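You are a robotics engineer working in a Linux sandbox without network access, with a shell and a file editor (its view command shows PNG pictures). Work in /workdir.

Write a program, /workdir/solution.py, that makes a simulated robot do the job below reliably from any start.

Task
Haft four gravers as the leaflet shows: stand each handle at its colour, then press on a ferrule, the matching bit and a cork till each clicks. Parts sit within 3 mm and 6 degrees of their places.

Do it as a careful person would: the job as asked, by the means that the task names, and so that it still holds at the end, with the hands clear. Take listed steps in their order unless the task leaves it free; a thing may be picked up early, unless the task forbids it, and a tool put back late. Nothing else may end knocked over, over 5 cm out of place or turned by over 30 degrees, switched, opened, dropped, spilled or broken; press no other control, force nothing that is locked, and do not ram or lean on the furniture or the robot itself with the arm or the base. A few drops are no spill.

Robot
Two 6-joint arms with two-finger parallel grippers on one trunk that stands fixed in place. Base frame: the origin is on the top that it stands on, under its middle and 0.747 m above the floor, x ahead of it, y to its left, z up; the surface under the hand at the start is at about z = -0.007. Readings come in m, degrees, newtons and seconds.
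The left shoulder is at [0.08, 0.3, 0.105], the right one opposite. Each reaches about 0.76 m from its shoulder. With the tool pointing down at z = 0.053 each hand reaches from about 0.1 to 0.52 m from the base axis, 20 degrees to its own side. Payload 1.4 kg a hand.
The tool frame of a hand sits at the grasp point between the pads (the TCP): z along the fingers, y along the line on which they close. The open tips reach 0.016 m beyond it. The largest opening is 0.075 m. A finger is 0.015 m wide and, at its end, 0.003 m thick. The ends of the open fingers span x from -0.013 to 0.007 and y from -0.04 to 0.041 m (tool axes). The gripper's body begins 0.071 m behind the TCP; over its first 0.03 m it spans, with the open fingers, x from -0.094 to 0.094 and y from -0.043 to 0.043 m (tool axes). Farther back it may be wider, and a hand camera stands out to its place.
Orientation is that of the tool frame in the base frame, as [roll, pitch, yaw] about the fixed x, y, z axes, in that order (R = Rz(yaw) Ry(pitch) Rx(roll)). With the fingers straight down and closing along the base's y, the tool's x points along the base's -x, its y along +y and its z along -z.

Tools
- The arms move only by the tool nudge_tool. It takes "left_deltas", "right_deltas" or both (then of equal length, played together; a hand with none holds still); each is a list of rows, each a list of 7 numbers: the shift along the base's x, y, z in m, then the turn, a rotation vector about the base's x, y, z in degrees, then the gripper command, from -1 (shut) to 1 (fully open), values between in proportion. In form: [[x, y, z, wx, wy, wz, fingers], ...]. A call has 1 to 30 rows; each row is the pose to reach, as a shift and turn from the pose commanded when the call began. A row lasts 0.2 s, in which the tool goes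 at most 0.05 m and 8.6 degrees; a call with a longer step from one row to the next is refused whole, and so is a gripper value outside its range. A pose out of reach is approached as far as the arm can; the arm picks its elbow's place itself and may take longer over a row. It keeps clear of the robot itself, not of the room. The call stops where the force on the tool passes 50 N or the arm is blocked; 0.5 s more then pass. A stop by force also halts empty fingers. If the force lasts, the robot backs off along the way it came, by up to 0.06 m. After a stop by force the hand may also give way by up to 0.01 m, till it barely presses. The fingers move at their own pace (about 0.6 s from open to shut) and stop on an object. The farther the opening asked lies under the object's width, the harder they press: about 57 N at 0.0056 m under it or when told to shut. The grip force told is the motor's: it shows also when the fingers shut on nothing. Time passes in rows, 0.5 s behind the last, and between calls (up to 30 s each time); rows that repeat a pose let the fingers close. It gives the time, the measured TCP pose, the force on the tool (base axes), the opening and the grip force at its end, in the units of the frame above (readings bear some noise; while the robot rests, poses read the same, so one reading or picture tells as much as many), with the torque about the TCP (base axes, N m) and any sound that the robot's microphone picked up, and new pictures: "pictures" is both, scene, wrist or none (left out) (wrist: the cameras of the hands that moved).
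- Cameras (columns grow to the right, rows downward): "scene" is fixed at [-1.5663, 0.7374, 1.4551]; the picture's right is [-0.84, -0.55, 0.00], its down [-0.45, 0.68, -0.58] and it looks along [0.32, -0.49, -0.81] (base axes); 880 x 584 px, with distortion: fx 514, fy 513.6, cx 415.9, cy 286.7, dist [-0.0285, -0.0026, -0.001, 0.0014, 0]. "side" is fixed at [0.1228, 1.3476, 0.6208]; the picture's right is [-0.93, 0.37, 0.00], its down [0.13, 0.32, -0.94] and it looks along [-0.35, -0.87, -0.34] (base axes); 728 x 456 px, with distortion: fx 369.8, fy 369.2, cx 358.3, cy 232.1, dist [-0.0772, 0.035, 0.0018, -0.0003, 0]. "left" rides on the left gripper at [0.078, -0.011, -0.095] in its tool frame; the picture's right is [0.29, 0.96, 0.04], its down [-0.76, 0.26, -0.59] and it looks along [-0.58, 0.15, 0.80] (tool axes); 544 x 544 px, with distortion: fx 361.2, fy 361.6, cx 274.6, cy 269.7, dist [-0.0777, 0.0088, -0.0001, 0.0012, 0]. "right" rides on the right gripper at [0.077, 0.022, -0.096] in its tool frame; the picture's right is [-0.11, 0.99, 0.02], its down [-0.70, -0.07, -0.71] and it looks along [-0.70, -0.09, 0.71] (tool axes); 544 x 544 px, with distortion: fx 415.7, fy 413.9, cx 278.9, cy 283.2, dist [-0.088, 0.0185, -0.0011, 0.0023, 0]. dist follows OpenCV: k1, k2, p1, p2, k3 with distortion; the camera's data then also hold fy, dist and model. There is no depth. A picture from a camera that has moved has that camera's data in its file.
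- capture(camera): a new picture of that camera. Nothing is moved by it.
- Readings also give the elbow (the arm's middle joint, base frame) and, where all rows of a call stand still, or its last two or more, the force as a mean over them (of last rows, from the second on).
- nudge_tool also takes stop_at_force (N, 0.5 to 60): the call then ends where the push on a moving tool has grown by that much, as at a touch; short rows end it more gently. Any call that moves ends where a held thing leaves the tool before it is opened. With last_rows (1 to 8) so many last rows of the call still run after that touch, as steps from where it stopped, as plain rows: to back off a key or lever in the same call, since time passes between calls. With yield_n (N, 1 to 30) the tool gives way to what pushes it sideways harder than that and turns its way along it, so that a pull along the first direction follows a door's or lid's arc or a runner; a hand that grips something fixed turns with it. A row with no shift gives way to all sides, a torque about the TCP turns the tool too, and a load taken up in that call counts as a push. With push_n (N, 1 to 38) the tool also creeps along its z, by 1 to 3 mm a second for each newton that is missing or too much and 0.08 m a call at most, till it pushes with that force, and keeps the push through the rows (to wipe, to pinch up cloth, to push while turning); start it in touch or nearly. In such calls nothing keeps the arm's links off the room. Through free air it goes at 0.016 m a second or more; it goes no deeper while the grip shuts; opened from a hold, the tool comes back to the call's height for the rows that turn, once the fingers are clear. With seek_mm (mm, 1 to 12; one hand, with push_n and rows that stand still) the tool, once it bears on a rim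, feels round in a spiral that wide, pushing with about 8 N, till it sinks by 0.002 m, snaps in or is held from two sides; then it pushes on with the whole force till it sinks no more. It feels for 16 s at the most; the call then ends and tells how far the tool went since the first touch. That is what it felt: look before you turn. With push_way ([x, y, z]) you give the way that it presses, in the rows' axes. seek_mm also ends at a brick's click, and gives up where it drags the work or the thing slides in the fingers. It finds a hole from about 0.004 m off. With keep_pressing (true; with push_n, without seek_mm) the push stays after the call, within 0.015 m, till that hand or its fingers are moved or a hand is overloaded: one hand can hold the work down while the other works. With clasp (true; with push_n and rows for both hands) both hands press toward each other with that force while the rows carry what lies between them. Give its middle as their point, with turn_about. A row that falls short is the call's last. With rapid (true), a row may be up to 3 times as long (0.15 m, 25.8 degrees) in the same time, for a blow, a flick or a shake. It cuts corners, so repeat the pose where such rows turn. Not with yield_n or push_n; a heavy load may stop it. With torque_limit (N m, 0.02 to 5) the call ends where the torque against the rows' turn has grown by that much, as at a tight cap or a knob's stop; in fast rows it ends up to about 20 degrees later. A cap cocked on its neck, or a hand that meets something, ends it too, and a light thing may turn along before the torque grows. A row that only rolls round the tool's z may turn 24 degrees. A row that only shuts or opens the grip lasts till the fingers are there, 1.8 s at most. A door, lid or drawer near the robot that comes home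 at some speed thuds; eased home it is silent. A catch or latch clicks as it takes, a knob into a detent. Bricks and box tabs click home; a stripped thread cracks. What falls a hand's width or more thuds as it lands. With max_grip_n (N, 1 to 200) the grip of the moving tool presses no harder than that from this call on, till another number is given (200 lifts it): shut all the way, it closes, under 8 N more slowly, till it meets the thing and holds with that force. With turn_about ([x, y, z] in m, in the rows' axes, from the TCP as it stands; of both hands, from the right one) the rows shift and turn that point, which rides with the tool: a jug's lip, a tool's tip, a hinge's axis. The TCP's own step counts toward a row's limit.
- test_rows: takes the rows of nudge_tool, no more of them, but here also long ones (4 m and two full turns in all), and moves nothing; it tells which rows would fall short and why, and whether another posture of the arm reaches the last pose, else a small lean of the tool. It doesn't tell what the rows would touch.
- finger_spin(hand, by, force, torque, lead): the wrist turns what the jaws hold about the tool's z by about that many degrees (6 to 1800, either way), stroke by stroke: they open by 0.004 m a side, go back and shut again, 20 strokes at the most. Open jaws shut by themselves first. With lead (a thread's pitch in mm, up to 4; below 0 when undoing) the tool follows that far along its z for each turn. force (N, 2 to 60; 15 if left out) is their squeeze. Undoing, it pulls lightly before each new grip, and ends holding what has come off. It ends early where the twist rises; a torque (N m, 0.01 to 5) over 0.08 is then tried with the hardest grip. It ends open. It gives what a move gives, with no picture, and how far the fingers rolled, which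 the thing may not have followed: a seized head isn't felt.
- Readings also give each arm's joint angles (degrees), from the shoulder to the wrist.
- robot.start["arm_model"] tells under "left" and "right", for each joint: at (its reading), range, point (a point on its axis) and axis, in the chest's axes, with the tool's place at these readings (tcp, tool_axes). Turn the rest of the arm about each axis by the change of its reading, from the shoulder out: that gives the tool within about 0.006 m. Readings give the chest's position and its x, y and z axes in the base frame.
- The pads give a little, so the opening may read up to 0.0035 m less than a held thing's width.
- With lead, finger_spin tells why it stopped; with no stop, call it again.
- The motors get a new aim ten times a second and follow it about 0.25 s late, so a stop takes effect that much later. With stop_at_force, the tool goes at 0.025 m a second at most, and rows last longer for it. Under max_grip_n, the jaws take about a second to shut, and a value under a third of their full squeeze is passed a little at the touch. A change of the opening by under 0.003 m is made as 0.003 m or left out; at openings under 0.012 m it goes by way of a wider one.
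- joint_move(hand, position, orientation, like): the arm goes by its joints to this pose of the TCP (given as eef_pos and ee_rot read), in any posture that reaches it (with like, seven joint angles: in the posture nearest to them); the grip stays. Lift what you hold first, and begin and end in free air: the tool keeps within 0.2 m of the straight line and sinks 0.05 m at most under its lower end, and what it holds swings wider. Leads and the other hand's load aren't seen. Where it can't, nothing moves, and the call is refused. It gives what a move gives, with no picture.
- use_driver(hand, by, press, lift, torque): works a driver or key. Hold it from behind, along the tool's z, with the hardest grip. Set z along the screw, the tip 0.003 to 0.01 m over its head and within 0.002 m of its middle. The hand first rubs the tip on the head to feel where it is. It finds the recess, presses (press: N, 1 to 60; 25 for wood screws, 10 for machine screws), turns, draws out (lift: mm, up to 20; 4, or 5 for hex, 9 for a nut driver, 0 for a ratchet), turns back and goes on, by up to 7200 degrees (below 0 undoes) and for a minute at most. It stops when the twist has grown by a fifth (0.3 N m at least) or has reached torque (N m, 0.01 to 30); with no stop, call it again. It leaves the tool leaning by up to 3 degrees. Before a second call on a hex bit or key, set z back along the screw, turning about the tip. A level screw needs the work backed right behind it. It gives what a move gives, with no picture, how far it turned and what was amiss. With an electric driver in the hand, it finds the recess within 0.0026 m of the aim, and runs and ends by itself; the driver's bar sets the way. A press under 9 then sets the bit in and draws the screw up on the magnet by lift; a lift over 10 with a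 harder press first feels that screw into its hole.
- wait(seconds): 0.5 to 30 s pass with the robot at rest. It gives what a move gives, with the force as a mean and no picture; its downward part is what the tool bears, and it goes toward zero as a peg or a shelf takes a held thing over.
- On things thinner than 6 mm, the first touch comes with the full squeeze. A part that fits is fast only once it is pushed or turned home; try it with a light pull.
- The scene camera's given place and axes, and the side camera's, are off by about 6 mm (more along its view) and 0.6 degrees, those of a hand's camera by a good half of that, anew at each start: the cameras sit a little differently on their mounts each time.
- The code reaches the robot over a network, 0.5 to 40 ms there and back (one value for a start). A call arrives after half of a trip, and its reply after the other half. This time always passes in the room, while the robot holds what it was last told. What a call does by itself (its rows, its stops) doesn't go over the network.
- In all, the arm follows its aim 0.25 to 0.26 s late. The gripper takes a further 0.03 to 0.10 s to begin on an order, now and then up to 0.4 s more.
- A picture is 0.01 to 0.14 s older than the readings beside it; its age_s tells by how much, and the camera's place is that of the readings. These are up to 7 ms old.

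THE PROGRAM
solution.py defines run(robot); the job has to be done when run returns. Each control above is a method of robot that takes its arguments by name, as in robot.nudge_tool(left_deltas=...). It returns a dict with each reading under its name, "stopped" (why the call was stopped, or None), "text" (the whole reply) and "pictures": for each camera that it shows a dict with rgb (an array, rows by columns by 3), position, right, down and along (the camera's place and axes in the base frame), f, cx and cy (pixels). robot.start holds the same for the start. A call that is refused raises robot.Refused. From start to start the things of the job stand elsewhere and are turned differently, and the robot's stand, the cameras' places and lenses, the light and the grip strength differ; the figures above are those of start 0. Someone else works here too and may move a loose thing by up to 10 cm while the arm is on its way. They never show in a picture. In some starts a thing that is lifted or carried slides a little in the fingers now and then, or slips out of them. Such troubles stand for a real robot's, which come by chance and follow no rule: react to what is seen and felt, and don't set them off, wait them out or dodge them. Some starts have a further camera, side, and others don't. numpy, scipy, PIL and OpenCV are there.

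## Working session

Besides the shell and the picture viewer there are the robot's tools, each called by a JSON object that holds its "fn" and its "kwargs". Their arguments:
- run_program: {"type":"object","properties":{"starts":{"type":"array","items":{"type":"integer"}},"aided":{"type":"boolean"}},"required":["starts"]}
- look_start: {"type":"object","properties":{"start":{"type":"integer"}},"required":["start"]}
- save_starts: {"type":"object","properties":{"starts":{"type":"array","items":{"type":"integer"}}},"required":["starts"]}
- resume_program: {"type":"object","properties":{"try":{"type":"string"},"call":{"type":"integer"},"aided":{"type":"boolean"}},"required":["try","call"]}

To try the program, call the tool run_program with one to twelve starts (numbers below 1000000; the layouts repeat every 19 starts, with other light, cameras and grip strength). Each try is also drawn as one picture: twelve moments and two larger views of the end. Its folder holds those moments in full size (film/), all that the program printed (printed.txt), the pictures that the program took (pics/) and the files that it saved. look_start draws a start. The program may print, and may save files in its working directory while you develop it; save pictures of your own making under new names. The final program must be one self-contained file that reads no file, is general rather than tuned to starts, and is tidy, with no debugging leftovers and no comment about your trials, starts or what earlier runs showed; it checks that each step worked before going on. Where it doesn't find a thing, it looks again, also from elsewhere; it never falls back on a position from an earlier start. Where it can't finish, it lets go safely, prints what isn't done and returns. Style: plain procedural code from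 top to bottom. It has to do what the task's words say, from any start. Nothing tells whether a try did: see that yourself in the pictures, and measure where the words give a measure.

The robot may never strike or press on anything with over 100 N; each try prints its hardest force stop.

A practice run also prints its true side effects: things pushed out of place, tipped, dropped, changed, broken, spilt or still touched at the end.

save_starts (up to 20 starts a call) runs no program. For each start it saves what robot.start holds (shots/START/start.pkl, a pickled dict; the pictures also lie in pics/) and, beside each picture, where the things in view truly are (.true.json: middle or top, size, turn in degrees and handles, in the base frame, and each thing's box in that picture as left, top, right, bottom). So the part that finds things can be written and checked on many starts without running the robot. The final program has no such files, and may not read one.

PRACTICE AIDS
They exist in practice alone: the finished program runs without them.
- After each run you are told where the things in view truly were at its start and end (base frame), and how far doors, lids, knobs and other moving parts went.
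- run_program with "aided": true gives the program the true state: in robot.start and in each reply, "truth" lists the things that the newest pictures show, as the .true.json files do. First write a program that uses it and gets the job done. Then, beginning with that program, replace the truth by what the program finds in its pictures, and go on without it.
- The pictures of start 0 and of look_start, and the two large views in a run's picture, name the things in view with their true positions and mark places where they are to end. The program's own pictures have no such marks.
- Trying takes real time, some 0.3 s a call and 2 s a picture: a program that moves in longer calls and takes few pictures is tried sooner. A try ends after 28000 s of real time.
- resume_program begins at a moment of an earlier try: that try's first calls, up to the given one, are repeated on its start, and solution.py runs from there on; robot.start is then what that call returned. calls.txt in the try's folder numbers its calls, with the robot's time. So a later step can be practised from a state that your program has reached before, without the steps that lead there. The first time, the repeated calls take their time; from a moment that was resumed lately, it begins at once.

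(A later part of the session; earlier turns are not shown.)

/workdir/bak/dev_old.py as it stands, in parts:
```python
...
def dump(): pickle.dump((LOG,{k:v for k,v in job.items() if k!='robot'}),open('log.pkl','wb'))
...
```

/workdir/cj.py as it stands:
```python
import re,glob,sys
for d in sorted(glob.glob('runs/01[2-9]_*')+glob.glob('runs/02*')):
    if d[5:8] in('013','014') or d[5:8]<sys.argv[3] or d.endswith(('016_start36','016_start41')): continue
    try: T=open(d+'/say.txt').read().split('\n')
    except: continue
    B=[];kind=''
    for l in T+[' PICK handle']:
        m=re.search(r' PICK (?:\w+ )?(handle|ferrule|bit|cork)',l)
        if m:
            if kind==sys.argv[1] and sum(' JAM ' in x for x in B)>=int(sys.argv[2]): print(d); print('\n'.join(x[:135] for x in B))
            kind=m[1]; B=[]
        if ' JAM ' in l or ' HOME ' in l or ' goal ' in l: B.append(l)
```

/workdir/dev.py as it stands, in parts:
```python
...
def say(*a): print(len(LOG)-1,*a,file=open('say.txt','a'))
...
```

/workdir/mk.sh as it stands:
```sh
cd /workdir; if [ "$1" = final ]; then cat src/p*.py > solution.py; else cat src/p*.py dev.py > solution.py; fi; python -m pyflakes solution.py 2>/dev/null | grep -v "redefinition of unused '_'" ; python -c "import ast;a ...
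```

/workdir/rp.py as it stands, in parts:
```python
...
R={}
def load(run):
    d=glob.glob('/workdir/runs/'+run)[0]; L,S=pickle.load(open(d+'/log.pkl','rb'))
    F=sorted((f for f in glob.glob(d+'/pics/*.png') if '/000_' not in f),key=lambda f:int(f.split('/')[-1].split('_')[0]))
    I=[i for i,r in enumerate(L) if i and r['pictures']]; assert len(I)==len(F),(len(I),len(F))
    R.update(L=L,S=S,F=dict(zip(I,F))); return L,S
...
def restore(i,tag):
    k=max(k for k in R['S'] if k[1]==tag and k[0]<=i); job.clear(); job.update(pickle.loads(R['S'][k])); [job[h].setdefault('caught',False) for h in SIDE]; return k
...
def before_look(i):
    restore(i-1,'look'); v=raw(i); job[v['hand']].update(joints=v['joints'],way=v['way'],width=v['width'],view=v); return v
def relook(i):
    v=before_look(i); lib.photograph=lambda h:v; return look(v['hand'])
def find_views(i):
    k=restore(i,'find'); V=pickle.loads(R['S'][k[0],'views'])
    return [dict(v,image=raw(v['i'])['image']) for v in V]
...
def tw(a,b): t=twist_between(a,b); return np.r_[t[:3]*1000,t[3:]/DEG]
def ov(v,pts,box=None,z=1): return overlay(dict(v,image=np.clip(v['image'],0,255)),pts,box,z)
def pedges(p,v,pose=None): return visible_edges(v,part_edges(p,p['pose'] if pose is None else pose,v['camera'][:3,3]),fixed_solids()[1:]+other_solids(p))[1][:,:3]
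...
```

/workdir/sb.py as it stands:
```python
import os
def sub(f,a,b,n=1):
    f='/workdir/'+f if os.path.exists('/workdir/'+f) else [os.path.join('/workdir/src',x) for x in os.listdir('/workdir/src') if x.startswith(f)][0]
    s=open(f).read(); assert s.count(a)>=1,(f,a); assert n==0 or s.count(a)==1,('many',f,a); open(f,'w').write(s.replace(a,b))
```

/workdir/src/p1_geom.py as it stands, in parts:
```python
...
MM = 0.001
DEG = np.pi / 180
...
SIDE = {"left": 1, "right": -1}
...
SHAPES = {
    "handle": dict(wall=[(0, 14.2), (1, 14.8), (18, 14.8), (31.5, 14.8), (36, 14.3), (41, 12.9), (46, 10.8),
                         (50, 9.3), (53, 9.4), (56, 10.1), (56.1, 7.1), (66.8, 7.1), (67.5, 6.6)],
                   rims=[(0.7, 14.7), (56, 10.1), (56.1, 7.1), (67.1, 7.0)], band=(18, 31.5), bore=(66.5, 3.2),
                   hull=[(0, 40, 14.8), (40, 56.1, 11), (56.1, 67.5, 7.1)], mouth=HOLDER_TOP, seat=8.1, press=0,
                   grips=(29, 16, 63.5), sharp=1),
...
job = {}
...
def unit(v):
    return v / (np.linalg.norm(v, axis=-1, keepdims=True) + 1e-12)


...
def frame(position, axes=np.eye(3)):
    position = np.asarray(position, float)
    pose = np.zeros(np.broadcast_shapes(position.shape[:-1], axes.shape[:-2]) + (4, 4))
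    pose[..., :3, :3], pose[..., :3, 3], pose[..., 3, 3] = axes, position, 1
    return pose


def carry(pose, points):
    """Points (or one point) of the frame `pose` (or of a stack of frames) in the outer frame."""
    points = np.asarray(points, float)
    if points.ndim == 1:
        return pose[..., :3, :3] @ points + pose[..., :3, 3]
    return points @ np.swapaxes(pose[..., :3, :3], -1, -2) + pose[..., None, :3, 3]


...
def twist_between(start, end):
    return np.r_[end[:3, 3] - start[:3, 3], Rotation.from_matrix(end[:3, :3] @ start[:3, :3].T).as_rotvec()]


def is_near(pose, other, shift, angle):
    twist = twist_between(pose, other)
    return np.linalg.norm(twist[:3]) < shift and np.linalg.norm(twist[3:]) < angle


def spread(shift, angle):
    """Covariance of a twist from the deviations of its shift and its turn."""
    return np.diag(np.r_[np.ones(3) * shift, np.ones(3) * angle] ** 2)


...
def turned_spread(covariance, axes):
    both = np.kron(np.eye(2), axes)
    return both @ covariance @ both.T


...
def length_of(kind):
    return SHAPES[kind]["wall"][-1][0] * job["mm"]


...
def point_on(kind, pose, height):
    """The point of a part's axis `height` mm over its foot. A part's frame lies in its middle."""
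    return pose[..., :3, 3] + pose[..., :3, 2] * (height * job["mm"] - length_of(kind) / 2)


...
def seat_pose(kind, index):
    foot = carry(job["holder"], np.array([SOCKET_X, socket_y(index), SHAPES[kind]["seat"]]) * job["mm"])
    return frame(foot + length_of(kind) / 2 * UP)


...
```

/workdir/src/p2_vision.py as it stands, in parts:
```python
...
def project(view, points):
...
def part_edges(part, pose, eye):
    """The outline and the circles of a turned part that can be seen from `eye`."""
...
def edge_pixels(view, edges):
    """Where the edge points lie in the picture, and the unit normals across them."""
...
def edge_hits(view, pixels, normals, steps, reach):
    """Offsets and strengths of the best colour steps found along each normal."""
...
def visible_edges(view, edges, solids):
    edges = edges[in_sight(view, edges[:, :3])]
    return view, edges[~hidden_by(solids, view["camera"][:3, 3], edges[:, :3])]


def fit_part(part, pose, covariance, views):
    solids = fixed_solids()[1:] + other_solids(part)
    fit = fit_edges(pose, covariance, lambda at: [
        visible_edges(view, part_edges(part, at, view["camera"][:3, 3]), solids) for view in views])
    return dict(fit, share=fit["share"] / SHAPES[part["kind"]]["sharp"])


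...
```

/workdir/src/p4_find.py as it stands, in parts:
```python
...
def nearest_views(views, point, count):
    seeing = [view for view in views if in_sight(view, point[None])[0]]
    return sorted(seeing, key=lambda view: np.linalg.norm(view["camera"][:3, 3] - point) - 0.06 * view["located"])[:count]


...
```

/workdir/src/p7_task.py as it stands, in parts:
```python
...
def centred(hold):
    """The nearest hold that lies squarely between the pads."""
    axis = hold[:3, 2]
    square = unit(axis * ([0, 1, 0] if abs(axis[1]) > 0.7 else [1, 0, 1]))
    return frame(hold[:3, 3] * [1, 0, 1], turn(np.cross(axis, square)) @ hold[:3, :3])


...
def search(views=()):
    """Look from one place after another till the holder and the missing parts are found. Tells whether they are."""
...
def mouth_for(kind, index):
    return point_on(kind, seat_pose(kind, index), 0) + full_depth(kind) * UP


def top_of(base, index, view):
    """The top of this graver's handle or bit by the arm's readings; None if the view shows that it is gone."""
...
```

```bash
cd /workdir && sh mk.sh && nproc && cat > cb.py <<'E'
from rp import *
import re
from multiprocessing import Pool
def one(run):
    out=[]
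    L,S=load(run); T=open('runs/'+run+'/say.txt').read().split('\n'); cur=None
    for l in T:
        if ' PICK ' in l and 'FAILED' not in l: cur=dict(i0=int(l.split()[0])) if ' cork ' in l else None
        if cur and ' picked' in l: cur['ip']=int(l.split()[0])
        if cur and (' JAM ' in l or ' HOME ' in l):
            i=max(k for k in R['F'] if k<int(l.split()[0]))
            v=before_look(cur['ip']); h=v['hand']; H0=job[h]['hold']; M=job[h]['mount']; ray=unit(H0[:3,3]-M[:3,3])
            def wide(v):
                p=job[h]['held']; f=fit_part(p,p['pose'],spread(5*MM,3*DEG),[v]); f=fit_part(p,f['pose'],spread(5*MM,3*DEG),[v]); return (carry(np.linalg.inv(v['tool']),f['pose'][:3,3])-H0[:3,3])@ray*1000
            v=relook(cur['ip']); H1=job[h]['hold']; w1=wide(v)
            v=relook(i); H2=job[h]['hold']; w2=wide(v); p=job[h]['held']
            idx=int(np.argmin([np.linalg.norm(mouth_for('cork',k)-p['pose'][:3,3]) for k in range(4)])); b=job['stacks'][idx][2]; top_of(b,idx,v)
            r=v['tool'][:3,:3]@ray; a=unit(r*[1,1,0]); s=seat_pose('bit',idx)
            f=fit_part(b,s,spread(5*MM,.5*DEG),[v])
            out.append((run,i,int(v['located']),'JAM' in l,r[2],(H1-H0)[:3,3]@ray*1000,(H2-H0)[:3,3]@ray*1000,w1,w2,(b['pose']-s)[:3,3]@a*1000,(f['pose']-s)[:3,3]@a*1000,tw(H0,H2)[4]))
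            cur=None
    return out
runs=[d[5:] for d in sorted(glob.glob('runs/01[56]_*'))]
with Pool(4) as P: A=sum(P.map(one,runs),[])
A.sort(key=lambda a:a[4]); print('run i loc jam rayz | used1 used2 wide1 wide2 | bit bitwide | swing')
for a in A: print('%s %d %d %s %5.2f | %4.1f %4.1f %4.1f %4.1f | %4.1f %4.1f | %4.1f'%(a[0][1:3]+'/'+a[0][9:],a[1],a[2],'JAM' if a[3] else '   ',*a[4:]))
E
OMP_NUM_THREADS=1 timeout 560 python cb.py
```

```text
2025 solution.py
2
run i loc jam rayz | used1 used2 wide1 wide2 | bit bitwide | swing
15/27 460 1 JAM -0.99 |  0.8  0.8  1.3  1.4 | -0.0  0.0 |  7.3
16/41 629 1     -0.99 |  1.5  1.4  2.2  0.2 | -0.0  0.0 |  5.7
15/35 661 1     -0.99 | -1.0 -1.2 -2.0 -2.1 |  0.0  0.0 | -2.7
15/51 520 1     -0.99 |  2.1  2.0  2.4  1.0 | -0.1 -0.4 |  3.1
16/39 503 1     -0.98 |  0.1 -0.0  0.8 -1.0 |  0.0 -1.8 | -0.1
15/51 424 1     -0.98 |  0.0 -0.0  0.4 -1.1 | -0.2  0.5 |  0.8
15/25 771 1     -0.98 | -0.0 -0.4 -0.8 -2.2 |  0.1  0.2 |  0.8
15/21 486 1 JAM -0.98 |  1.7  1.8  2.1  1.8 |  0.0  0.0 |  6.4
15/22 619 1     -0.98 |  0.0  1.9  4.9  1.5 | -0.1  0.3 |  2.3
15/49 434 1     -0.98 |  1.4  1.3  1.7  0.4 |  0.0 -0.0 |  1.6
15/49 488 1     -0.97 |  0.2  0.2  0.9 -0.1 |  0.0  0.1 |  1.6
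15/22 688 1     -0.97 | -0.0 -0.2  0.2 -0.8 | -0.0 -0.3 | -0.9
15/22 586 1     -0.97 | -0.8 -0.9 -1.8 -1.7 | -0.2  0.9 | -1.1
15/37 580 1     -0.97 |  0.9  0.1  3.1 -0.6 |  0.0  0.0 |  3.7
15/35 444 1     -0.97 |  0.1  0.1  0.1 -0.7 | -0.0  0.7 |  1.8
15/20 773 1     -0.97 | -0.0 -0.2 -2.0 -1.8 | -0.1 -0.1 |  0.3
15/35 473 1     -0.97 |  2.3  2.3  1.9  1.7 | -0.0 -0.9 |  1.8
15/37 505 1     -0.97 | -0.1  0.1 -0.2 -0.5 | -0.0  0.0 |  1.0
15/20 722 1     -0.96 |  0.1  0.0  0.7 -0.4 | -0.0  0.0 | -0.2
15/23 702 1     -0.96 |  1.0  0.9  0.7  0.3 |  0.1  0.0 |  2.4
16/31 535 1     -0.95 |  3.6  3.8  5.5  3.4 |  0.1  0.1 |  3.5
16/39 425 1     -0.95 |  0.3  0.2  0.4 -0.6 |  0.3  0.6 |  3.5
16/26 524 1 JAM -0.95 |  1.0  1.2  1.1  1.2 |  0.3  0.9 |  3.4
16/36 730 1     -0.95 |  2.4 -0.1  3.3 -0.4 |  0.2 -0.0 |  3.2
16/26 486 1     -0.94 |  0.3  0.4 -0.3  0.6 |  0.4  0.5 |  3.4
15/25 710 1     -0.94 | -2.1 -2.0 -1.9 -1.3 |  0.0 -0.2 |  3.7
16/36 418 1     -0.94 | -1.4 -1.4 -1.1 -1.6 |  0.2 -0.0 |  2.2
16/33 642 1     -0.94 | -0.0  0.0 -0.5  0.0 |  0.1 -0.1 |  1.8
16/40 512 1     -0.93 |  0.8  1.0  2.6  2.3 |  0.1  0.0 |  2.8
16/30 543 1     -0.93 | -0.1  1.5 -0.8  1.5 |  0.1  0.7 |  2.6
16/42 577 1     -0.93 |  1.8  1.6  2.9  0.8 | -0.2 -0.7 |  1.9
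16/39 477 1     -0.93 |  1.9  1.7  2.7  0.1 |  0.0  0.3 |  2.1
16/28 436 1     -0.93 | -2.0 -2.0 -1.7 -2.0 |  0.1  0.1 |  3.0
16/28 463 1     -0.93 | -0.3 -0.3  4.3 -0.0 |  0.0  0.1 |  3.0
16/34 473 1     -0.93 | -1.1 -1.0 -1.7 -1.0 | -0.0  0.0 |  3.7
15/27 687 1     -0.93 | -0.0 -0.1  0.2 -0.0 |  0.6  0.6 |  2.4
15/20 752 1     -0.92 |  0.0  0.8  4.6  1.0 |  0.3  0.4 |  3.3
16/40 478 1     -0.92 |  0.0  0.0  0.2  0.1 |  0.5  0.5 |  2.0
16/43 473 1     -0.92 |  2.4  2.5  3.5  3.8 |  0.0  0.0 |  2.3
16/26 582 1     -0.92 |  2.3  2.3  2.5  2.2 |  0.4  1.0 |  2.6
16/43 511 1     -0.91 | -0.2 -0.6 -2.4 -1.7 |  0.0  0.0 |  0.7
16/42 636 1     -0.91 |  0.0 -0.0 -0.9 -0.7 |  0.2  0.2 |  1.2
15/21 458 1     -0.91 | -0.1 -0.3 -0.1 -0.4 |  0.3  0.5 |  1.7
16/41 668 1     -0.90 |  4.3  4.1  5.0  3.2 |  0.2  0.0 | -4.5
16/43 542 1     -0.89 | -0.1 -0.2 -0.3  0.2 |  0.5  0.8 | -0.3
16/26 614 1     -0.85 |  0.5  0.7  0.1  2.0 |  0.1 -0.7 | -0.3
16/28 534 1     -0.84 | -0.0 -0.0  1.6  1.9 |  0.2  0.6 |  2.4
15/24 542 1     -0.84 |  2.4  2.4  1.9  3.2 |  0.2  0.6 | -4.7
15/24 419 1     -0.70 |  1.0  1.2  2.4  2.0 |  0.2 -1.5 | -2.3
16/43 422 1     -0.69 | -0.1  0.5  1.8  1.5 |  0.4 -1.3 | -1.6
16/42 509 1 JAM -0.55 |  1.7  1.8  2.7  2.9 |  0.4 -1.6 | -2.2
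15/27 652 1     -0.54 |  1.4  1.4  3.0  4.0 |  0.0 -2.2 | -2.1
16/31 502 1     -0.53 | -0.2 -0.2  2.1  2.5 | -0.3 -2.9 |  0.6
16/34 418 1     -0.48 |  1.6  1.6  2.3  2.3 |  0.0 -2.6 |  3.8
15/23 663 1     -0.48 |  2.7  2.8  3.8  3.6 | -0.6 -2.9 |  3.9
15/22 559 1     -0.48 |  1.7  1.8  2.8  3.6 |  0.2 -1.6 |  3.2
15/21 407 1     -0.47 |  1.0  0.9  1.7  1.6 |  0.1 -2.4 |  3.0
15/23 630 1     -0.47 |  2.6  2.6  3.0  2.7 | -0.1 -3.0 |  4.1
15/24 441 1     -0.46 |  1.8  1.8  2.4  2.8 | -0.0 -3.3 |  4.0
15/25 652 1     -0.46 | -1.1 -1.1 -0.3 -0.2 |  0.0 -3.0 |  3.6
16/42 480 1     -0.46 |  1.7  1.7  2.0  2.3 |  0.1 -2.4 |  4.6
15/37 465 1     -0.45 |  1.9  2.0  2.3  2.7 |  0.4 -1.5 |  2.5
15/25 679 1     -0.45 | -0.2  1.1  0.4  2.8 | -0.7 -3.9 |  3.9
16/33 485 1     -0.44 |  1.3  1.4  2.0  2.6 | -0.1 -2.1 |  2.9
16/40 414 1     -0.42 | -0.3 -0.3  0.4  0.3 |  0.3 -2.3 |  3.5
16/41 576 1     -0.42 |  2.7  2.9  3.4  4.3 | -0.5 -2.1 |  3.2
16/30 655 1     -0.11 |  0.0  0.4  4.5  1.3 | -0.4 -2.3 |  0.4
15/35 595 1     -0.10 |  2.7  1.6  3.4  0.9 | -0.0 -1.1 |  3.4
16/31 653 1      0.06 | -0.0  0.0  0.2  3.1 |  0.2  0.0 |  0.3
15/37 528 0      0.06 | -0.1 -0.1 -0.4 -2.0 | -0.8 -2.3 | -0.2
15/23 769 0      0.06 |  0.0  0.1  0.3  0.5 |  0.6  1.2 |  0.1
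16/34 446 1      0.07 |  0.0  0.0  0.8 -0.2 |  0.6 -1.9 |  0.1
16/41 738 0 JAM  0.08 |  2.1  2.0  2.6  0.3 | -0.5  0.2 | -2.3
16/33 519 1      0.08 |  2.3  1.2  2.5 -0.8 | -0.4 -2.7 | -3.7
15/27 776 1      0.09 | -0.0 -0.1  0.1 -3.2 |  0.0 -3.5 | -0.1
16/34 526 1      0.09 | -1.3 -1.3  0.6 -0.7 |  0.0 -0.0 |  2.4
15/49 547 0      0.09 |  0.0  0.2  0.5  1.3 | -0.3 -1.9 | -0.7
15/51 805 1      0.09 |  0.1  0.2  0.7  0.0 | -0.4 -1.1 | -1.6
16/30 595 0      0.09 |  0.3  0.5  2.8  1.0 | -0.4 -2.4 | -1.8
16/28 412 1      0.10 | -0.1 -0.0  0.2  0.7 | -0.1 -1.3 | -0.4
16/31 593 1      0.14 |  0.0  0.1  0.1 -0.9 | -0.0 -0.8 |  0.2
15/24 469 0 JAM  0.23 |  0.1  1.9  1.7  2.1 | -0.1  1.5 | -2.6
15/21 431 1      0.25 |  0.1  0.1  1.4  4.8 |  0.1 -2.7 | -0.6
16/30 569 0      0.25 |  0.1  0.0  3.4  2.1 |  0.1  2.8 | -0.4
15/49 460 0      0.26 | -0.0  0.0  1.2  2.1 | -0.2 -0.7 | -0.5
16/36 452 0      0.27 | -1.6 -1.7  2.1 -0.0 | -0.3 -1.4 | -1.1
15/20 804 0      0.27 |  1.0  1.0  1.4  6.4 |  0.3  1.6 |  0.8
16/40 444 0      0.32 |  0.2  0.2  3.1  3.8 | -1.4 -3.8 | -0.1
16/39 450 0      0.33 | -0.0  0.1  1.6  1.0 |  0.2 -3.3 | -0.6
15/51 585 0 JAM  0.38 |  0.1  2.8  1.4  4.5 | -1.4 -1.6 | -0.3
15/51 454 0      0.49 |  3.1  3.2  4.2  6.2 | -0.8 -1.3 | -1.1
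15/27 718 0      0.49 |  0.1  0.1  1.9  4.5 | -0.1 -1.1 | -0.7
16/36 486 0      0.50 |  0.0  0.0  3.4  4.6 | -0.3 -0.4 | -0.2
16/33 553 0      0.51 | -0.0 -0.0  1.7  4.7 | -0.7 -3.9 |  0.6
16/36 524 0 JAM  0.55 |  2.3  2.4  3.1  4.0 | -0.4 -1.3 | -0.8
```

```bash
cd /workdir && cat > cc.py <<'E'
from rp import *
import re
kind=sys.argv[1]; out=[]
for run in [d[5:] for d in sorted(glob.glob('runs/01[56]_*'))]:
    L,S=load(run); T=open('runs/'+run+'/say.txt').read().split('\n'); cur=None
    for l in T:
        if ' PICK ' in l and 'FAILED' not in l: cur=dict(i0=int(l.split()[0])) if ' %s '%kind in l else None
        if cur and ' picked' in l: cur['ip']=int(l.split()[0])
        if cur and (' JAM ' in l or ' HOME ' in l):
            i=max(k for k in R['F'] if k<int(l.split()[0])); il=max(k for k in R['F'] if k<cur['ip'])
            v=before_look(cur['ip']); h=v['hand']; H0=job[h]['hold']; n=[k for k,p in enumerate(job['parts']) if p is job[h]['held']][0]; P0=job['parts'][n]['pose']; st=[]
            for k in (il,cur['ip'],i):
                v=relook(k); J={a:b for a,b in job.items()}
                for s in SIDE: J[s]={a:b for a,b in job[s].items() if a!='view'}
                st.append((pickle.dumps(J),dict(v,image=v['image'].astype(np.float16))))
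            out.append(dict(run=run,i=i,jam='JAM' in l,H0=H0,P0=P0,n=n,st=st)); cur=None
pickle.dump(out,open('/tmp/%s.pkl'%kind,'wb')); print(len(out))
E
cat > cd.py <<'E'
from rp import *
np.set_printoptions(precision=1,suppress=True,linewidth=200)
D=pickle.load(open('/tmp/cork.pkl','rb'))
def ev():
    rows=[]
    for d in D:
        for J,v in d['st'][1:]:
            job.clear(); job.update(pickle.loads(J)); v=dict(v,image=v['image'].astype(np.float32)); h=v['hand']; H0=d['H0']; ray=unit(H0[:3,3]-job[h]['mount'][:3,3]); p=job[h]['held']
            f=fit_part(p,p['pose'],spread(4*MM,3*DEG),[v]); H=np.linalg.inv(v['tool'])@f['pose']
            rows.append((ray@H[:3,2],(H-H0)[:3,3]@ray*1000,tw(H0,H)[4],f['share']*100,(H-H0)[:3,3]@np.cross([0,1,0],ray)*1000))
    r=np.array(rows)
    return ' | '.join('%4.1f±%.1f %4.1f %3.0f %4.1f'%(np.median(a[:,1]),np.median(np.abs(a[:,1]-np.median(a[:,1])))*1.48,np.median(a[:,2]),a[:,3].mean(),np.median(a[:,4])) for a in (r[(r[:,0]>lo)&(r[:,0]<hi)] for lo,hi in((-1,-.8),(-.8,-.3),(-.3,.2),(.2,1))))
for r0,r1,c,Ln in eval(sys.argv[1]):
    SHAPES['cork'].update(wall=[(0,r0),(Ln,r1)],rims=[(0,r0-c),(Ln,r1-c)]); print(r0,r1,c,Ln,ev(),flush=True)
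E
OMP_NUM_THREADS=1 timeout 400 python cc.py cork && OMP_NUM_THREADS=1 timeout 170 python cd.py "[(8.15,8.15,.05,23.2),(8,8,.05,23.2),(8.1,8.1,.25,23.2),(8.2,7.8,.05,23.2),(7.8,8.2,.05,23.2),(8,8,.05,22.8),(8,8,.05,23.6)]"
```

```text
95
8.15 8.15 0.05 23.2  0.2±1.5  2.4  88 -0.4 |  2.2±0.8  3.3  87 -0.8 |  0.4±0.8 -0.2  86  0.3 |  1.8±1.8 -0.4  82 -0.0
8 8 0.05 23.2 -1.0±2.0  2.5  86 -0.4 |  1.6±0.7  3.0  84 -0.7 |  0.3±0.9 -0.1  84  0.3 |  1.4±1.6 -0.1  82 -0.0
8.1 8.1 0.25 23.2 -1.3±2.7  2.3  85 -0.4 |  1.3±0.7  2.8  90 -0.7 |  0.1±0.9  0.0  87  0.3 |  1.1±1.4  0.1  86 -0.0
8.2 7.8 0.05 23.2 -0.6±3.6  2.2  86 -0.3 |  2.0±0.9  2.4  89 -0.8 |  0.2±1.0 -0.2  86  0.3 |  1.5±1.9 -0.5  83 -0.1
7.8 8.2 0.05 23.2  0.4±1.4  1.5  88 -0.6 |  1.3±0.7  3.6  78 -0.6 |  0.5±0.7  0.0  81  0.3 |  1.4±1.2  0.2  78 -0.0
8 8 0.05 22.8 -1.3±1.9  2.4  86 -0.4 |  0.3±0.9  3.2  85 -0.7 | -0.1±2.0  0.0  86  0.3 |  0.8±1.5 -0.4  84 -0.0
8 8 0.05 23.6 -0.9±2.0  2.6  86 -0.5 |  3.0±0.8  2.7  80 -0.6 |  1.8±1.3 -0.1  81  0.3 |  2.2±2.2 -0.1  77 -0.1
```

```bash
cd /workdir && cat > /tmp/a.py <<'E'
from rp import *
D=pickle.load(open('/tmp/cork.pkl','rb')); ims=[]
for key in (('015_start27',460),('015_start21',486),('016_start41',629),('016_start42',480),('015_start23',630),('016_start34',418)):
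    d=[d for d in D if (d['run'],d['i'])==key][0]; J,v=d['st'][1]
    job.clear(); job.update(pickle.loads(J)); v=dict(v,image=v['image'].astype(np.float32)); h=v['hand']; p=job[h]['held']
    u=project(v,p['pose'][None,:3,3])[0]; w=100; im=dict(v,image=255*(np.clip(v['image'],0,255)/255)**.7)
    ims.append(ov(im,pedges(p,v),(int(u[0]-w/2),int(u[1]-w/2),w),4))
cv2.imwrite('v/ck.png',np.vstack([np.hstack(ims[k:k+3]) for k in range(0,len(ims),3)])[:,:,::-1])
E
python - < /tmp/a.py
sed -i "s/^for r0,r1,c,Ln in eval(sys.argv\[1\]):/for r,z0,r0,z1,r1 in eval(sys.argv[1]):/; s/^    SHAPES\['cork'\].update.*/    SHAPES['cork'].update(wall=[(0,r0-z0),(z0+r-r0,r),(z1-r+r1,r),(23.2,r1-23.2+z1)],rims=[(z0,r0),(z1,r1)]); print(r,z0,r0,z1,r1,ev(),flush=True)/" cd.py
OMP_NUM_THREADS=1 timeout 500 python cd.py "[(8.1,.2,7.9,23,7.9),(8.1,.3,7.8,22.9,7.8),(8.1,.6,8.05,23.1,7.8),(8.1,.6,8.05,23.15,7.5),(8.05,.4,8,22.8,8),(8.15,.4,7.9,22.9,8),(8.15,.6,7.9,23.1,8)]"
```

```text
8.1 0.2 7.9 23 7.9 -1.3±2.2  2.2  85 -0.4 |  0.1±0.8  3.1  89 -0.7 |  0.3±1.7 -0.3  89  0.3 |  1.0±1.1 -0.2  88 -0.0
8.1 0.3 7.8 22.9 7.8 -0.9±2.9  2.1  82 -0.4 | -0.9±0.9  3.1  88 -0.7 |  0.1±0.6 -0.2  87  0.5 |  0.3±0.9 -0.2  88 -0.0
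8.1 0.6 8.05 23.1 7.8 -0.9±2.8  2.2  83 -0.4 | -0.3±1.0  2.8  88 -0.6 | -0.0±0.6 -0.5  87  0.6 |  0.3±0.8 -0.8  84  0.2
8.1 0.6 8.05 23.15 7.5 -0.4±1.5  0.6  82 -0.2 | -0.6±1.1  2.1  89 -0.6 | -0.2±0.7 -0.5  88  0.6 |  0.0±0.9 -1.0  85  0.1
8.05 0.4 8 22.8 8 -1.1±1.7  2.1  86 -0.4 | -0.5±0.9  3.5  85 -0.8 | -0.3±0.7 -0.2  86  0.5 |  0.2±0.9 -0.7  84  0.0
8.15 0.4 7.9 22.9 8 -1.1±1.7  2.1  86 -0.5 | -0.4±0.9  3.5  87 -0.7 |  0.1±0.5 -0.0  88  0.5 |  0.7±0.8 -0.5  87  0.1
8.15 0.6 7.9 23.1 8 -0.9±1.7  2.1  86 -0.5 | -0.3±0.9  3.4  87 -0.5 |  0.1±0.5 -0.3  88  0.7 |  0.6±0.9 -0.6  87  0.2
```

View /workdir/v/ck.png

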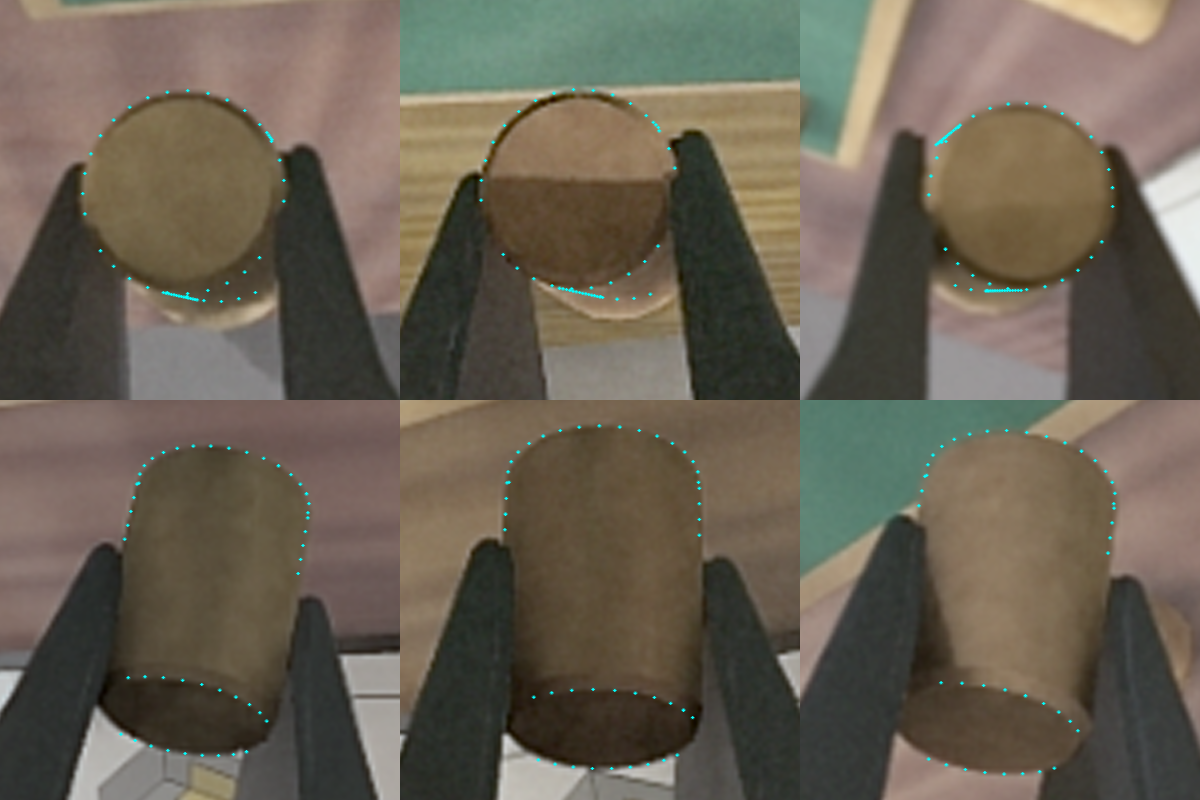

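```bash
cd /workdir && python - <<'E'
s=open('cd.py').read(); s=s[:s.index('for r,z0')]+'''for r,r0,c,r1,Ln,mid in eval(sys.argv[1]):
    SHAPES['cork'].update(wall=[(0,r0),(.5,r),(Ln-c,r),(Ln,r1)],rims=[(0,r0),(Ln,r1)]+[(Ln-c,r)]*mid); print(r,r0,c,r1,Ln,mid,ev(),flush=True)
'''; open('cd.py','w').write(s)
E
(OMP_NUM_THREADS=1 timeout 500 python cd.py "[(8.1,8.05,1.5,7.3,23.2,0),(8.1,8.05,1.5,7.3,23.2,1),(8.1,8.05,1.5,7.3,23,1),(8.1,8.05,1.,7.3,23,1),(8.1,8.05,1.5,7.1,23,1)]" > /tmp/o1 &
OMP_NUM_THREADS=1 timeout 500 python cd.py "[(8.1,8.05,1.5,7.5,23,1),(8.0,8.0,1.5,7.3,23,1),(8.15,8.1,1.5,7.3,23,1),(8.1,7.8,1.5,7.3,23,1),(8.1,8.05,2,7.3,23,1)]" > /tmp/o2; wait); cat /tmp/o1 /tmp/o2
```

```text
8.1 8.05 1.5 7.3 23.2 0 -1.5±2.0  1.4  83 -0.1 |  1.0±0.7  1.3  89 -0.8 | -0.2±0.8 -0.1  86  0.3 |  0.6±1.7 -0.6  84 -0.2
8.1 8.05 1.5 7.3 23.2 1 -1.1±1.5  1.4  83 -0.2 |  1.0±0.7  1.7  82 -0.8 | -0.3±0.8 -0.0  74  0.2 | -0.0±1.2 -0.6  73 -0.3
8.1 8.05 1.5 7.3 23 1 -1.2±1.6  1.3  82 -0.2 |  0.3±0.6  1.9  83 -0.8 | -1.1±0.8 -0.0  73  0.2 | -0.3±1.4 -0.7  74 -0.2
8.1 8.05 1.0 7.3 23 1 -0.6±1.5  1.5  80 -0.2 |  0.2±0.7  1.2  86 -0.8 | -1.3±0.5 -0.0  81  0.2 | -0.8±1.1 -0.6  82 -0.2
8.1 8.05 1.5 7.1 23 1 -1.6±1.6  1.6  80 -0.1 | -0.1±0.8  1.4  78 -0.8 | -1.1±0.9 -0.1  74  0.2 | -0.5±1.5 -0.8  75 -0.3
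8.1 8.05 1.5 7.5 23 1 -0.9±1.6  1.0  83 -0.2 |  0.6±0.7  2.2  82 -0.8 | -0.8±0.8 -0.1  73  0.2 |  0.1±1.4 -0.6  72 -0.2
8.0 8.0 1.5 7.3 23 1 -2.1±1.8  1.4  84 -0.1 |  0.2±0.7  1.9  82 -0.8 | -1.2±0.8 -0.0  73  0.3 | -0.7±1.2 -0.7  72 -0.2
8.15 8.1 1.5 7.3 23 1 -0.7±1.6  1.3  82 -0.1 |  0.5±0.7  1.8  83 -0.8 | -0.7±1.0 -0.2  74  0.2 |  0.2±1.4 -0.7  74 -0.2
8.1 7.8 1.5 7.3 23 1 -1.4±1.8  1.0  82 -0.2 | -0.5±0.7  2.0  82 -0.7 | -1.1±0.8  0.1  74  0.2 | -0.6±1.1 -0.2  77 -0.2
8.1 8.05 2 7.3 23 1 -1.7±1.8  1.3  84 -0.1 |  0.2±0.7  1.6  75 -0.8 | -0.9±1.0 -0.1  73  0.2 |  0.3±1.3 -0.8  73 -0.2
```

```bash
cd /workdir && cat > ce.py <<'E'
from rp import *
np.set_printoptions(precision=2,suppress=True,linewidth=200)
kind=sys.argv[1]; D=pickle.load(open('/tmp/%s.pkl'%kind,'rb')); sh=SHAPES[kind]
if len(sys.argv)>2: sh.update(eval(sys.argv[2]))
for it in range(3):
    nr=len(sh['rims']); zs=np.array(sh['wall'],float)[:,0]; nw=len(zs); N=2*nr+nw; A=np.eye(N)*20; b=np.zeros(N); cnt=np.zeros((nr+1,2))
    for d in D:
        for J,v in d['st'][1:]:
            job.clear(); job.update(pickle.loads(J)); v=dict(v,image=v['image'].astype(np.float32)); h=v['hand']; p=job[h]['held']; T=v['tool']
            H=centred(d['H0'])
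            if not is_near(frame(H[:3,3]),frame(job[h]['hold'][:3,3]),5*MM,1) or abs(H[:3,2]@job[h]['hold'][:3,2])<.985: continue
            if H[:3,2]@job[h]['hold'][:3,2]<0: H=H*[1,-1,-1,1]
            C=turned_spread(spread([.7*MM,.3*MM,.7*MM],.8*DEG),T[:3,:3]); f=fit_part(p,T@H,C,[v])
            if f['share']<.6: continue
            P=f['pose']; _,e=visible_edges(v,part_edges(p,P,v['camera'][:3,3]),[]); px,nm=edge_pixels(v,e); off,st=edge_hits(v,px,nm,e[:,9:],3)
            w=st/(1+(off/.8)**2)**2; o=off[np.arange(len(off)),w.argmax(1)]; w=w.max(1)/.25
            sft=np.stack([((project(v,e[:,:3]+1e-5*u)-px)*nm).sum(1)/1e-5 for u in np.eye(3)],1); Jp=np.c_[sft,np.cross(e[:,:3]-P[:3,3],sft)]
            loc=carry(np.linalg.inv(P),e[:,:3]); z=(loc[:,2]+length_of(kind)/2)/job['mm']; rr=np.hypot(loc[:,0],loc[:,1])/job['mm']; rad=unit(loc*[1,1,0])@P[:3,:3].T
            dr=(sft*rad).sum(1)*job['mm']; dz=sft@P[:3,2]*job['mm']; wall=np.abs(e[:,3:6]@P[:3,2])>.3; Js=np.zeros((len(e),N))
            for k,(zz,r) in enumerate(sh['rims']):
                m=~wall&(np.abs(z-zz)<.01)&(np.abs(rr-r)<.01); Js[m,2*k]=dz[m]; Js[m,2*k+1]=dr[m]; cnt[k]+=m.sum(),(np.abs(o[m])<1).sum()
            for k in range(nw): Js[wall,2*nr+k]=(dr*np.interp(z,zs,np.eye(nw)[k]))[wall]
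            cnt[-1]+=wall.sum(),(np.abs(o[wall])<1).sum()
            Ci=np.linalg.inv(C); App=Jp.T*w@Jp+Ci; bp=Jp.T*w@o-Ci@twist_between(T@H,P); Asp=Js.T*w@Jp
            A+=Js.T*w@Js-Asp@np.linalg.solve(App,Asp.T); b+=Js.T*w@o-Asp@np.linalg.solve(App,bp)
    x=np.linalg.solve(A,b); sd=np.sqrt(np.diag(np.linalg.inv(A)))
    print('rims',(np.array(sh['rims'])+x[:2*nr].reshape(-1,2)).round(2).tolist(),'wall',np.c_[zs,np.array(sh['wall'])[:,1]+x[2*nr:]].round(2).tolist(),'\n  sd',sd,'n',cnt[:,0],cnt[:,1]/(cnt[:,0]+1e-9)); break
E
(OMP_NUM_THREADS=1 python ce.py cork "dict(wall=[(0,8.1),(11,8.1),(21.8,8.1),(23.2,7.4)],rims=[(0,8.05),(23.2,7.4)])" > /tmp/o1 & OMP_NUM_THREADS=1 python ce.py cork "dict(wall=[(0,8.1),(11,8.1),(21.8,8.1),(23.2,7.4)],rims=[(0,8.05),(21.8,8.1),(23.2,7.4)])" > /tmp/o2; wait); cat /tmp/o1 /tmp/o2
```

```text
rims [[0.22, 8.0], [23.33, 7.43]] wall [[0.0, 8.15], [11.0, 8.12], [21.8, 8.17], [23.2, 7.21]] 
  sd [0.06 0.01 0.06 0.01 0.01 0.01 0.02 0.2 ] n [2528. 3476. 2012.] [0.81 0.73 0.8 ]
rims [[0.1, 7.99], [21.86, 8.17], [23.26, 7.42]] wall [[0.0, 8.15], [11.0, 8.1], [21.8, 8.18], [23.2, 7.32]] 
  sd [0.06 0.01 0.06 0.01 0.05 0.01 0.01 0.01 0.02 0.2 ] n [2345. 2855. 3338. 1944.] [0.82 0.69 0.74 0.81]
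```

```bash
cd /workdir && python - <<'E'
s=open('cd.py').read(); s=s[:s.index('for r,r0,c')]+'''for m in eval(sys.argv[1]):
    SHAPES['cork'].update(wall=[(0,8.15),(21.8,8.15),(23.2,7.45)],rims=m); print(m,'\\n   ',ev(),flush=True)
'''; open('cd.py','w').write(s)
E
cat > cg.py <<'E'
from rp import *
np.set_printoptions(precision=2,suppress=True,linewidth=200)
W=[(0,8.15),(21.8,8.15),(23.2,7.45)]
M=[dict(wall=[(0,8.15),(23.2,8.15)],rims=[(0,8.1),(23.2,8.1)]),dict(wall=W,rims=[(.15,8),(23.2,7.45)]),dict(wall=W,rims=[(.15,8),(21.8,8.15),(23.2,7.45)])]
out=[]
for run in [d[5:] for d in sorted(glob.glob('runs/01[56]_*'))]:
    L,S=load(run); i=min(k[0] for k in S if k[1]=='find'); V=find_views(i); k=min(k for k in S if k[0]>=i and k[1] in('look','plan')); restore(*k)
    for p in job['parts']:
        if p['kind']=='cork' and p['pose'] is not None:
            r=[]
            for m in M:
                SHAPES['cork'].update(m); f=fit_part(p,p['pose'],spread(1.3*MM,2.5*DEG),nearest_views(V,p['pose'][:3,3],5)); r+=[f['share'],f['found']]
            out.append(r)
print(np.percentile(out,[0,3,10,50],axis=0))
E
(OMP_NUM_THREADS=1 python cd.py "[[(.15,8),(23.2,7.45)],[(.15,8),(21.8,8.15),(23.2,7.45)],[(.25,8),(23.2,7.45)]]" > /tmp/o1 & OMP_NUM_THREADS=1 python cg.py > /tmp/o2 2>&1; wait); cat /tmp/o1 /tmp/o2
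```

```text
[(0.15, 8), (23.2, 7.45)] 
    -0.4±1.6  0.9  83 -0.2 |  0.5±0.7  1.8  90 -0.7 | -0.2±1.6 -0.3  88  0.3 |  0.7±1.5 -0.6  87 -0.1
[(0.15, 8), (21.8, 8.15), (23.2, 7.45)] 
    -0.5±1.7  0.9  84 -0.2 |  0.6±0.7  2.1  85 -0.7 | -0.4±0.9 -0.5  72  0.3 | -0.2±0.9 -0.6  75 -0.1
[(0.25, 8), (23.2, 7.45)] 
    -0.4±1.6  0.8  83 -0.2 |  0.2±0.7  1.8  90 -0.7 | -0.1±1.8 -0.5  90  0.4 |  0.8±1.1 -0.3  87  0.0
[[  0.66 131.     0.64 128.     0.57 138.  ]
 [  0.67 154.74   0.69 140.46   0.62 172.64]
 [  0.71 178.8    0.72 172.4    0.65 194.  ]
 [  0.79 275.     0.8  267.     0.75 308.  ]]
```

```bash
cd /workdir && python - <<'E'
from sb import sub
sub('p1','wall=[(0, 8.15), (23.2, 8.15)], rims=[(0, 8.1), (23.2, 8.1)]','wall=[(0, 8.15), (21.8, 8.15), (23.2, 7.45)], rims=[(0.25, 8), (23.2, 7.45)]')
E
export OMP_NUM_THREADS=1; free -g | head -2; df -h /tmp | tail -1
( (python cc.py ferrule && python ce.py ferrule) > /tmp/o1 2>&1 & (python cc.py bit && python ce.py bit) > /tmp/o2 2>&1; wait); cat /tmp/o1 /tmp/o2
```

```text
               total        used        free      shared  buff/cache   available
Mem:               3           0           2           0           1           3
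/dev/vda        252G  7.3G   74G   9% /
93
rims [[0.13, 9.14], [11.23, 9.21], [11.19, 7.88]] wall [[0.0, 9.13], [11.0, 9.24]] 
  sd [0.07 0.01 0.06 0.01 0.06 0.01 0.02 0.05] n [2310. 3432. 4020.  227.] [0.94 0.66 0.63 0.82]
93
rims [[-0.22, 2.52], [17.99, 5.68], [74.91, 4.21], [93.03, 0.41]] wall [[0.0, 2.69], [18.0, 2.89], [18.1, 5.65], [25.5, 5.83], [38.5, 5.82], [41.0, 5.79], [51.0, 4.43], [74.7, 4.28], [74.8, 2.54], [85.0, 2.58], [92.8, 0.53]] 
  sd [0.04 0.03 0.02 0.01 0.03 0.02 0.03 0.01 0.01 0.01 0.01 0.01 0.01 0.01 0.01 0.02 0.01 0.01 0.02] n [ 1636.  2296.  1312.   786. 12404.] [0.19 0.82 0.29 0.52 0.77]
```

```bash
cd /workdir && cat > ch.py <<'E'
from rp import *
import re
np.set_printoptions(precision=2,suppress=True,linewidth=200)
kind=sys.argv[1]; D=pickle.load(open('/tmp/%s.pkl'%kind,'rb')); rows=[]
for d in D:
    J,v=d['st'][2]; job.clear(); job.update(pickle.loads(J)); v=dict(v,image=v['image'].astype(np.float32)); h=v['hand']; H0=d['H0']; H=job[h]['hold']; T=v['tool']
    if H0[:3,2]@H[:3,2]<0: H0=H0*[1,-1,-1,1]
    ray=unit(T[:3,:3]@(H0[:3,3]-job[h]['mount'][:3,3])); a=unit(ray*[1,1,0]); s=point_on(kind,T@H,0)-point_on(kind,T@H0,0)
    Ls=[l for l in open('runs/'+d['run']+'/say.txt') if (' JAM ' in l or ' HOME ' in l) and int(l.split()[0])>d['i']]; n=[' HOME ' in l for l in Ls].index(True)
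    z=float(re.search(r' 1:\([-\d.]+ [-\d.]+ ([-\d.]+)',Ls[0])[1]); m=re.search(r' 2\*?:\(([-\d.]+) ([-\d.]+) ([-\d.]+)',Ls[n]); e=np.array([float(x) for x in m.groups()]) if m else np.zeros(3)
    rows.append((s@ray*1000,d['run'],d['i'],n,ray[2],s@a*1000,tw(H0,H)[4] if abs(tw(H0,H)[3:]).max()<40 else 0,z if n else np.nan,e@a,e[2]))
rows.sort(); A=np.array([[r[0],*r[3:]] for r in rows])
print('shift-along-ray jams rayz horiz swing touch settle_along settle_z')
for g in np.array_split(A,8): print(np.nanmean(g,0),g[:,1].astype(int))
E
export OMP_NUM_THREADS=1; python ch.py ferrule 2>/dev/null; python ch.py bit 2>/dev/null
```

```text
shift-along-ray jams rayz horiz swing touch settle_along settle_z
[ -0.16   0.5   -0.63  -0.07   0.12  -0.4    0.26 -10.41] [1 0 0 0 1 0 1 0 2 0 1 0]
[  0.     0.92  -0.62   0.13  -0.12  -0.3    0.11 -10.55] [0 0 4 0 0 4 0 0 0 1 2 0]
[  0.12   0.33  -0.64   0.25  -0.21  -0.47  -0.08 -10.53] [1 0 0 1 0 0 0 0 0 2 0 0]
[  0.19   1.25  -0.6    0.34  -0.29  -0.48  -0.19 -10.36] [0 0 8 0 0 0 4 0 0 2 0 1]
[  0.23   0.5   -0.65   0.31  -0.36  -0.17   0.14 -10.62] [3 0 0 0 0 0 0 1 0 0 2 0]
[  0.26   0.91  -0.63   0.3   -0.21  -0.27   0.06 -10.06] [7 0 0 0 0 0 1 2 0 0 0]
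[  0.32   1.    -0.67   0.37   0.22   0.12   0.12 -10.23] [0 0 0 0 0 0 3 2 3 0 3]
[  0.75   1.91  -0.7    0.63  -0.41  -1.25   0.2  -10.43] [ 1  0  0  0  0  0  0  0  1  2 17]
shift-along-ray jams rayz horiz swing touch settle_along settle_z
[ -0.89   0.25  -0.45  -0.66  -0.65  -0.7    0.45 -11.83] [0 0 0 0 2 0 0 0 0 0 1 0]
[ -0.24   1.75  -0.54  -0.19   0.    -0.85   0.21 -10.27] [ 0  0  0  0  0  0  0  3  0  0 18  0]
[ -0.12   0.    -0.62  -0.01  -0.25    nan  -0.22 -10.33] [0 0 0 0 0 0 0 0 0 0 0 0]
[  0.05   0.25  -0.48   0.13  -0.23  -0.3    0.17 -11.02] [0 0 0 0 0 0 3 0 0 0 0 0]
[  0.27   0.    -0.46   0.43  -0.62    nan   0.02 -10.16] [0 0 0 0 0 0 0 0 0 0 0 0]
[  0.42   0.    -0.49   0.52  -0.74    nan   0.28 -11.01] [0 0 0 0 0 0 0 0 0 0 0]
[  0.6    0.    -0.51   0.8   -0.97    nan   0.12 -11.78] [0 0 0 0 0 0 0 0 0 0 0]
[  1.23   1.27  -0.47   1.46  -1.6   -1.07   0.24 -11.96] [ 0  0  0  0  0  0  0  1  0  1 12]
```

```bash
cd /workdir && export OMP_NUM_THREADS=1; python - <<'E'
s=open('cd.py').read(); s=s[:s.index('for m in eval')].replace("'/tmp/cork.pkl'","'/tmp/%s.pkl'%sys.argv[1]").replace("            rows.append((ray@H[:3,2]","            H0=H0*[1,-1,-1,1] if H0[:3,2]@H[:3,2]<0 else H0\n            rows.append((ray@H[:3,2]*(1 if sys.argv[1]!='ferrule' else -np.sign(ray@H[:3,2]))").replace("tw(H0,H)[4]","np.cross(H0[:3,2],H[:3,2])[1]/DEG")+'''for m in eval(sys.argv[2]):
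    SHAPES[sys.argv[1]].update(m); print('   ',ev(),flush=True)
'''; open('cd.py','w').write(s)
E
(python cd.py ferrule "[{},dict(wall=[(0,9.2),(11,9.2)],rims=[(0,9.15),(11,9.2),(11,7.87)])]" > /tmp/o1 2>/dev/null & python cd.py bit "[{},dict(wall=[(0, 2.7), (18, 2.85), (18.1, 5.7), (25.5, 5.8), (38.5, 5.8), (41, 5.8), (51, 4.45), (74.7, 4.3),(74.8, 2.55), (85, 2.6), (92.8, 0.5)])]" > /tmp/o2 2>/dev/null; wait); cat /tmp/o1 /tmp/o2; python cj.py bit 10 015 | cut -c1-125 | awk 'NR%2==1 || /goal|HOME|runs/'
```

```text
     nan±nan  nan nan  nan |  0.9±0.9 -0.3  74 -0.2 |  0.0±0.7  0.1  79 -0.5 |  nan±nan  nan nan  nan
     nan±nan  nan nan  nan | -0.1±0.7 -0.1  75 -0.2 | -0.4±0.6 -0.1  80 -0.5 |  nan±nan  nan nan  nan
    -0.2±0.9  0.2  87  0.4 | -1.7±1.1 -1.1  85 -0.1 | -0.8±0.9 -1.5  85 -0.5 |  0.9±0.6  0.7  80  0.0
     0.1±1.1  0.3  90  0.4 | -1.2±0.9 -0.8  85 -0.1 | -0.2±1.0 -1.5  86 -0.3 |  1.1±0.5  0.8  83  0.1
runs/015_start20
483  goal 0 cost 2.8 phi 44 z(-105,44) y-0.0
493  JAM tilt [ 0.  -0.4] trim:(0.6 0.0 6.7|0) low:(0.4 -0.0 -0.9|2) 1:(0.3 -0.7 -0.8|5) 0:(0.4 -0.4 -0.3|0)
516  JAM tilt [0.1 0.3] trim:(0.6 0.4 6.5|-1) low:(0.4 -0.1 -1.2|2) 1:(0.5 -1.2 -1.2|4) 0:(0.4 -0.8 -0.6|-0)
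534  JAM tilt [ 0.3 -0.1] trim:(0.7 -0.6 6.4|-1) low:(0.2 -0.6 -1.0|1) 1:(0.2 -0.7 -1.2|4) 0:(-0.7 -0.4 -1.3|-2)
544  goal 0 cost 3.3 phi 44 z(15,44) y-0.0
558  JAM tilt [ 0.  -0.3] trim:(-0.1 -0.1 4.7|0) low:(0.1 0.2 -1.6|2) 1:(0.2 0.0 -2.1|6) 0:(1.0 0.1 -1.1|-0)
572  JAM tilt [0. 0.] trim:(0.3 -0.3 5.8|-0) low:(0.3 -0.5 -1.3|2) 1:(0.6 -1.4 -1.6|3) 0:(0.7 -0.7 -1.1|-0)
598  JAM tilt [ 0.3 -0.1] trim:(-0.6 -0.2 6.1|-0) low:(-0.4 -0.6 -1.2|2) 1:(0.2 -0.8 -1.8|5) 0:(0.5 -0.2 -1.1|1)
599  goal 0 cost 3.5 phi 44 z(-76,44) y-0.0
616  HOME tilt [ 0.  -0.2] trim:(-0.0 -0.3 6.6|-0) low:(0.2 -0.5 -0.9|1) 1:(-1.1 1.1 -5.7|1) 1:(0.8 -0.5 -7.4|1) 2:(0.6 -0.5 
runs/015_start25
318  goal 0 cost 4.9 phi 59 z(-105,59) y-0.0
342  JAM tilt [-0.4 -0. ] trim:(0.7 -0.3 8.3|1) low:(1.3 -0.5 -0.4|2) 1:(3.0 -3.8 -0.6|4) 0:(-1.0 -2.6 -0.5|0)
362  JAM tilt [0.1 0.3] trim:(-0.2 0.7 4.2|-1) low:(-0.3 0.0 -0.9|1) 1:(2.1 -4.9 -1.1|5) 0:(-1.2 -2.1 -0.9|-0)
377  JAM tilt [-0.4  0.4] trim:(0.5 -0.4 5.6|0) low:(0.4 -0.6 -0.8|1) 1:(1.5 -3.2 -1.1|5) 0:(-0.7 -2.8 -0.7|0)
378  goal 0 cost 5.1 phi 61 z(15,61) y-0.0
387  JAM tilt [0.5 0. ] trim:(0.3 -0.6 6.7|-1) low:(0.8 1.1 -0.9|1) 1:(3.4 1.8 -0.8|6) 0:(2.1 1.2 -0.4|-1)
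409  JAM tilt [-0.   0.1] trim:(-0.2 -0.8 6.7|-0) low:(0.4 0.1 -1.1|2) 1:(2.9 0.2 -0.9|4) 0:(1.9 1.0 -0.3|-1)
425  JAM tilt [0.2 0. ] trim:(-0.2 -0.0 4.2|0) low:(0.4 1.1 -1.2|2) 1:(3.7 1.9 -0.9|4) 0:(2.6 1.2 -0.6|-2)
432  goal 0 cost 5.6 phi 61 z(-15,61) y0.0
454  JAM tilt [-0.1 -0. ] trim:(-0.2 -0.2 4.5|-2) low:(-0.2 0.3 -0.6|0) 1:(3.4 -2.3 -0.7|4) 0:(3.4 0.2 -0.8|-0)
473  JAM tilt [ 0.2 -0.2] trim:(0.3 -0.4 5.7|-0) low:(0.5 -0.0 -0.6|0) 1:(3.3 -2.3 -0.5|4) 0:(2.6 -0.4 -0.6|0)
492  JAM tilt [-0.   0.3] trim:(0.3 0.2 7.2|-1) low:(0.6 0.5 -0.8|2) 1:(3.0 -1.4 -0.8|3) 0:(2.7 -0.6 -0.5|1)
493  goal None cost 11.3 phi 61 z(-90,61) y0.0
```

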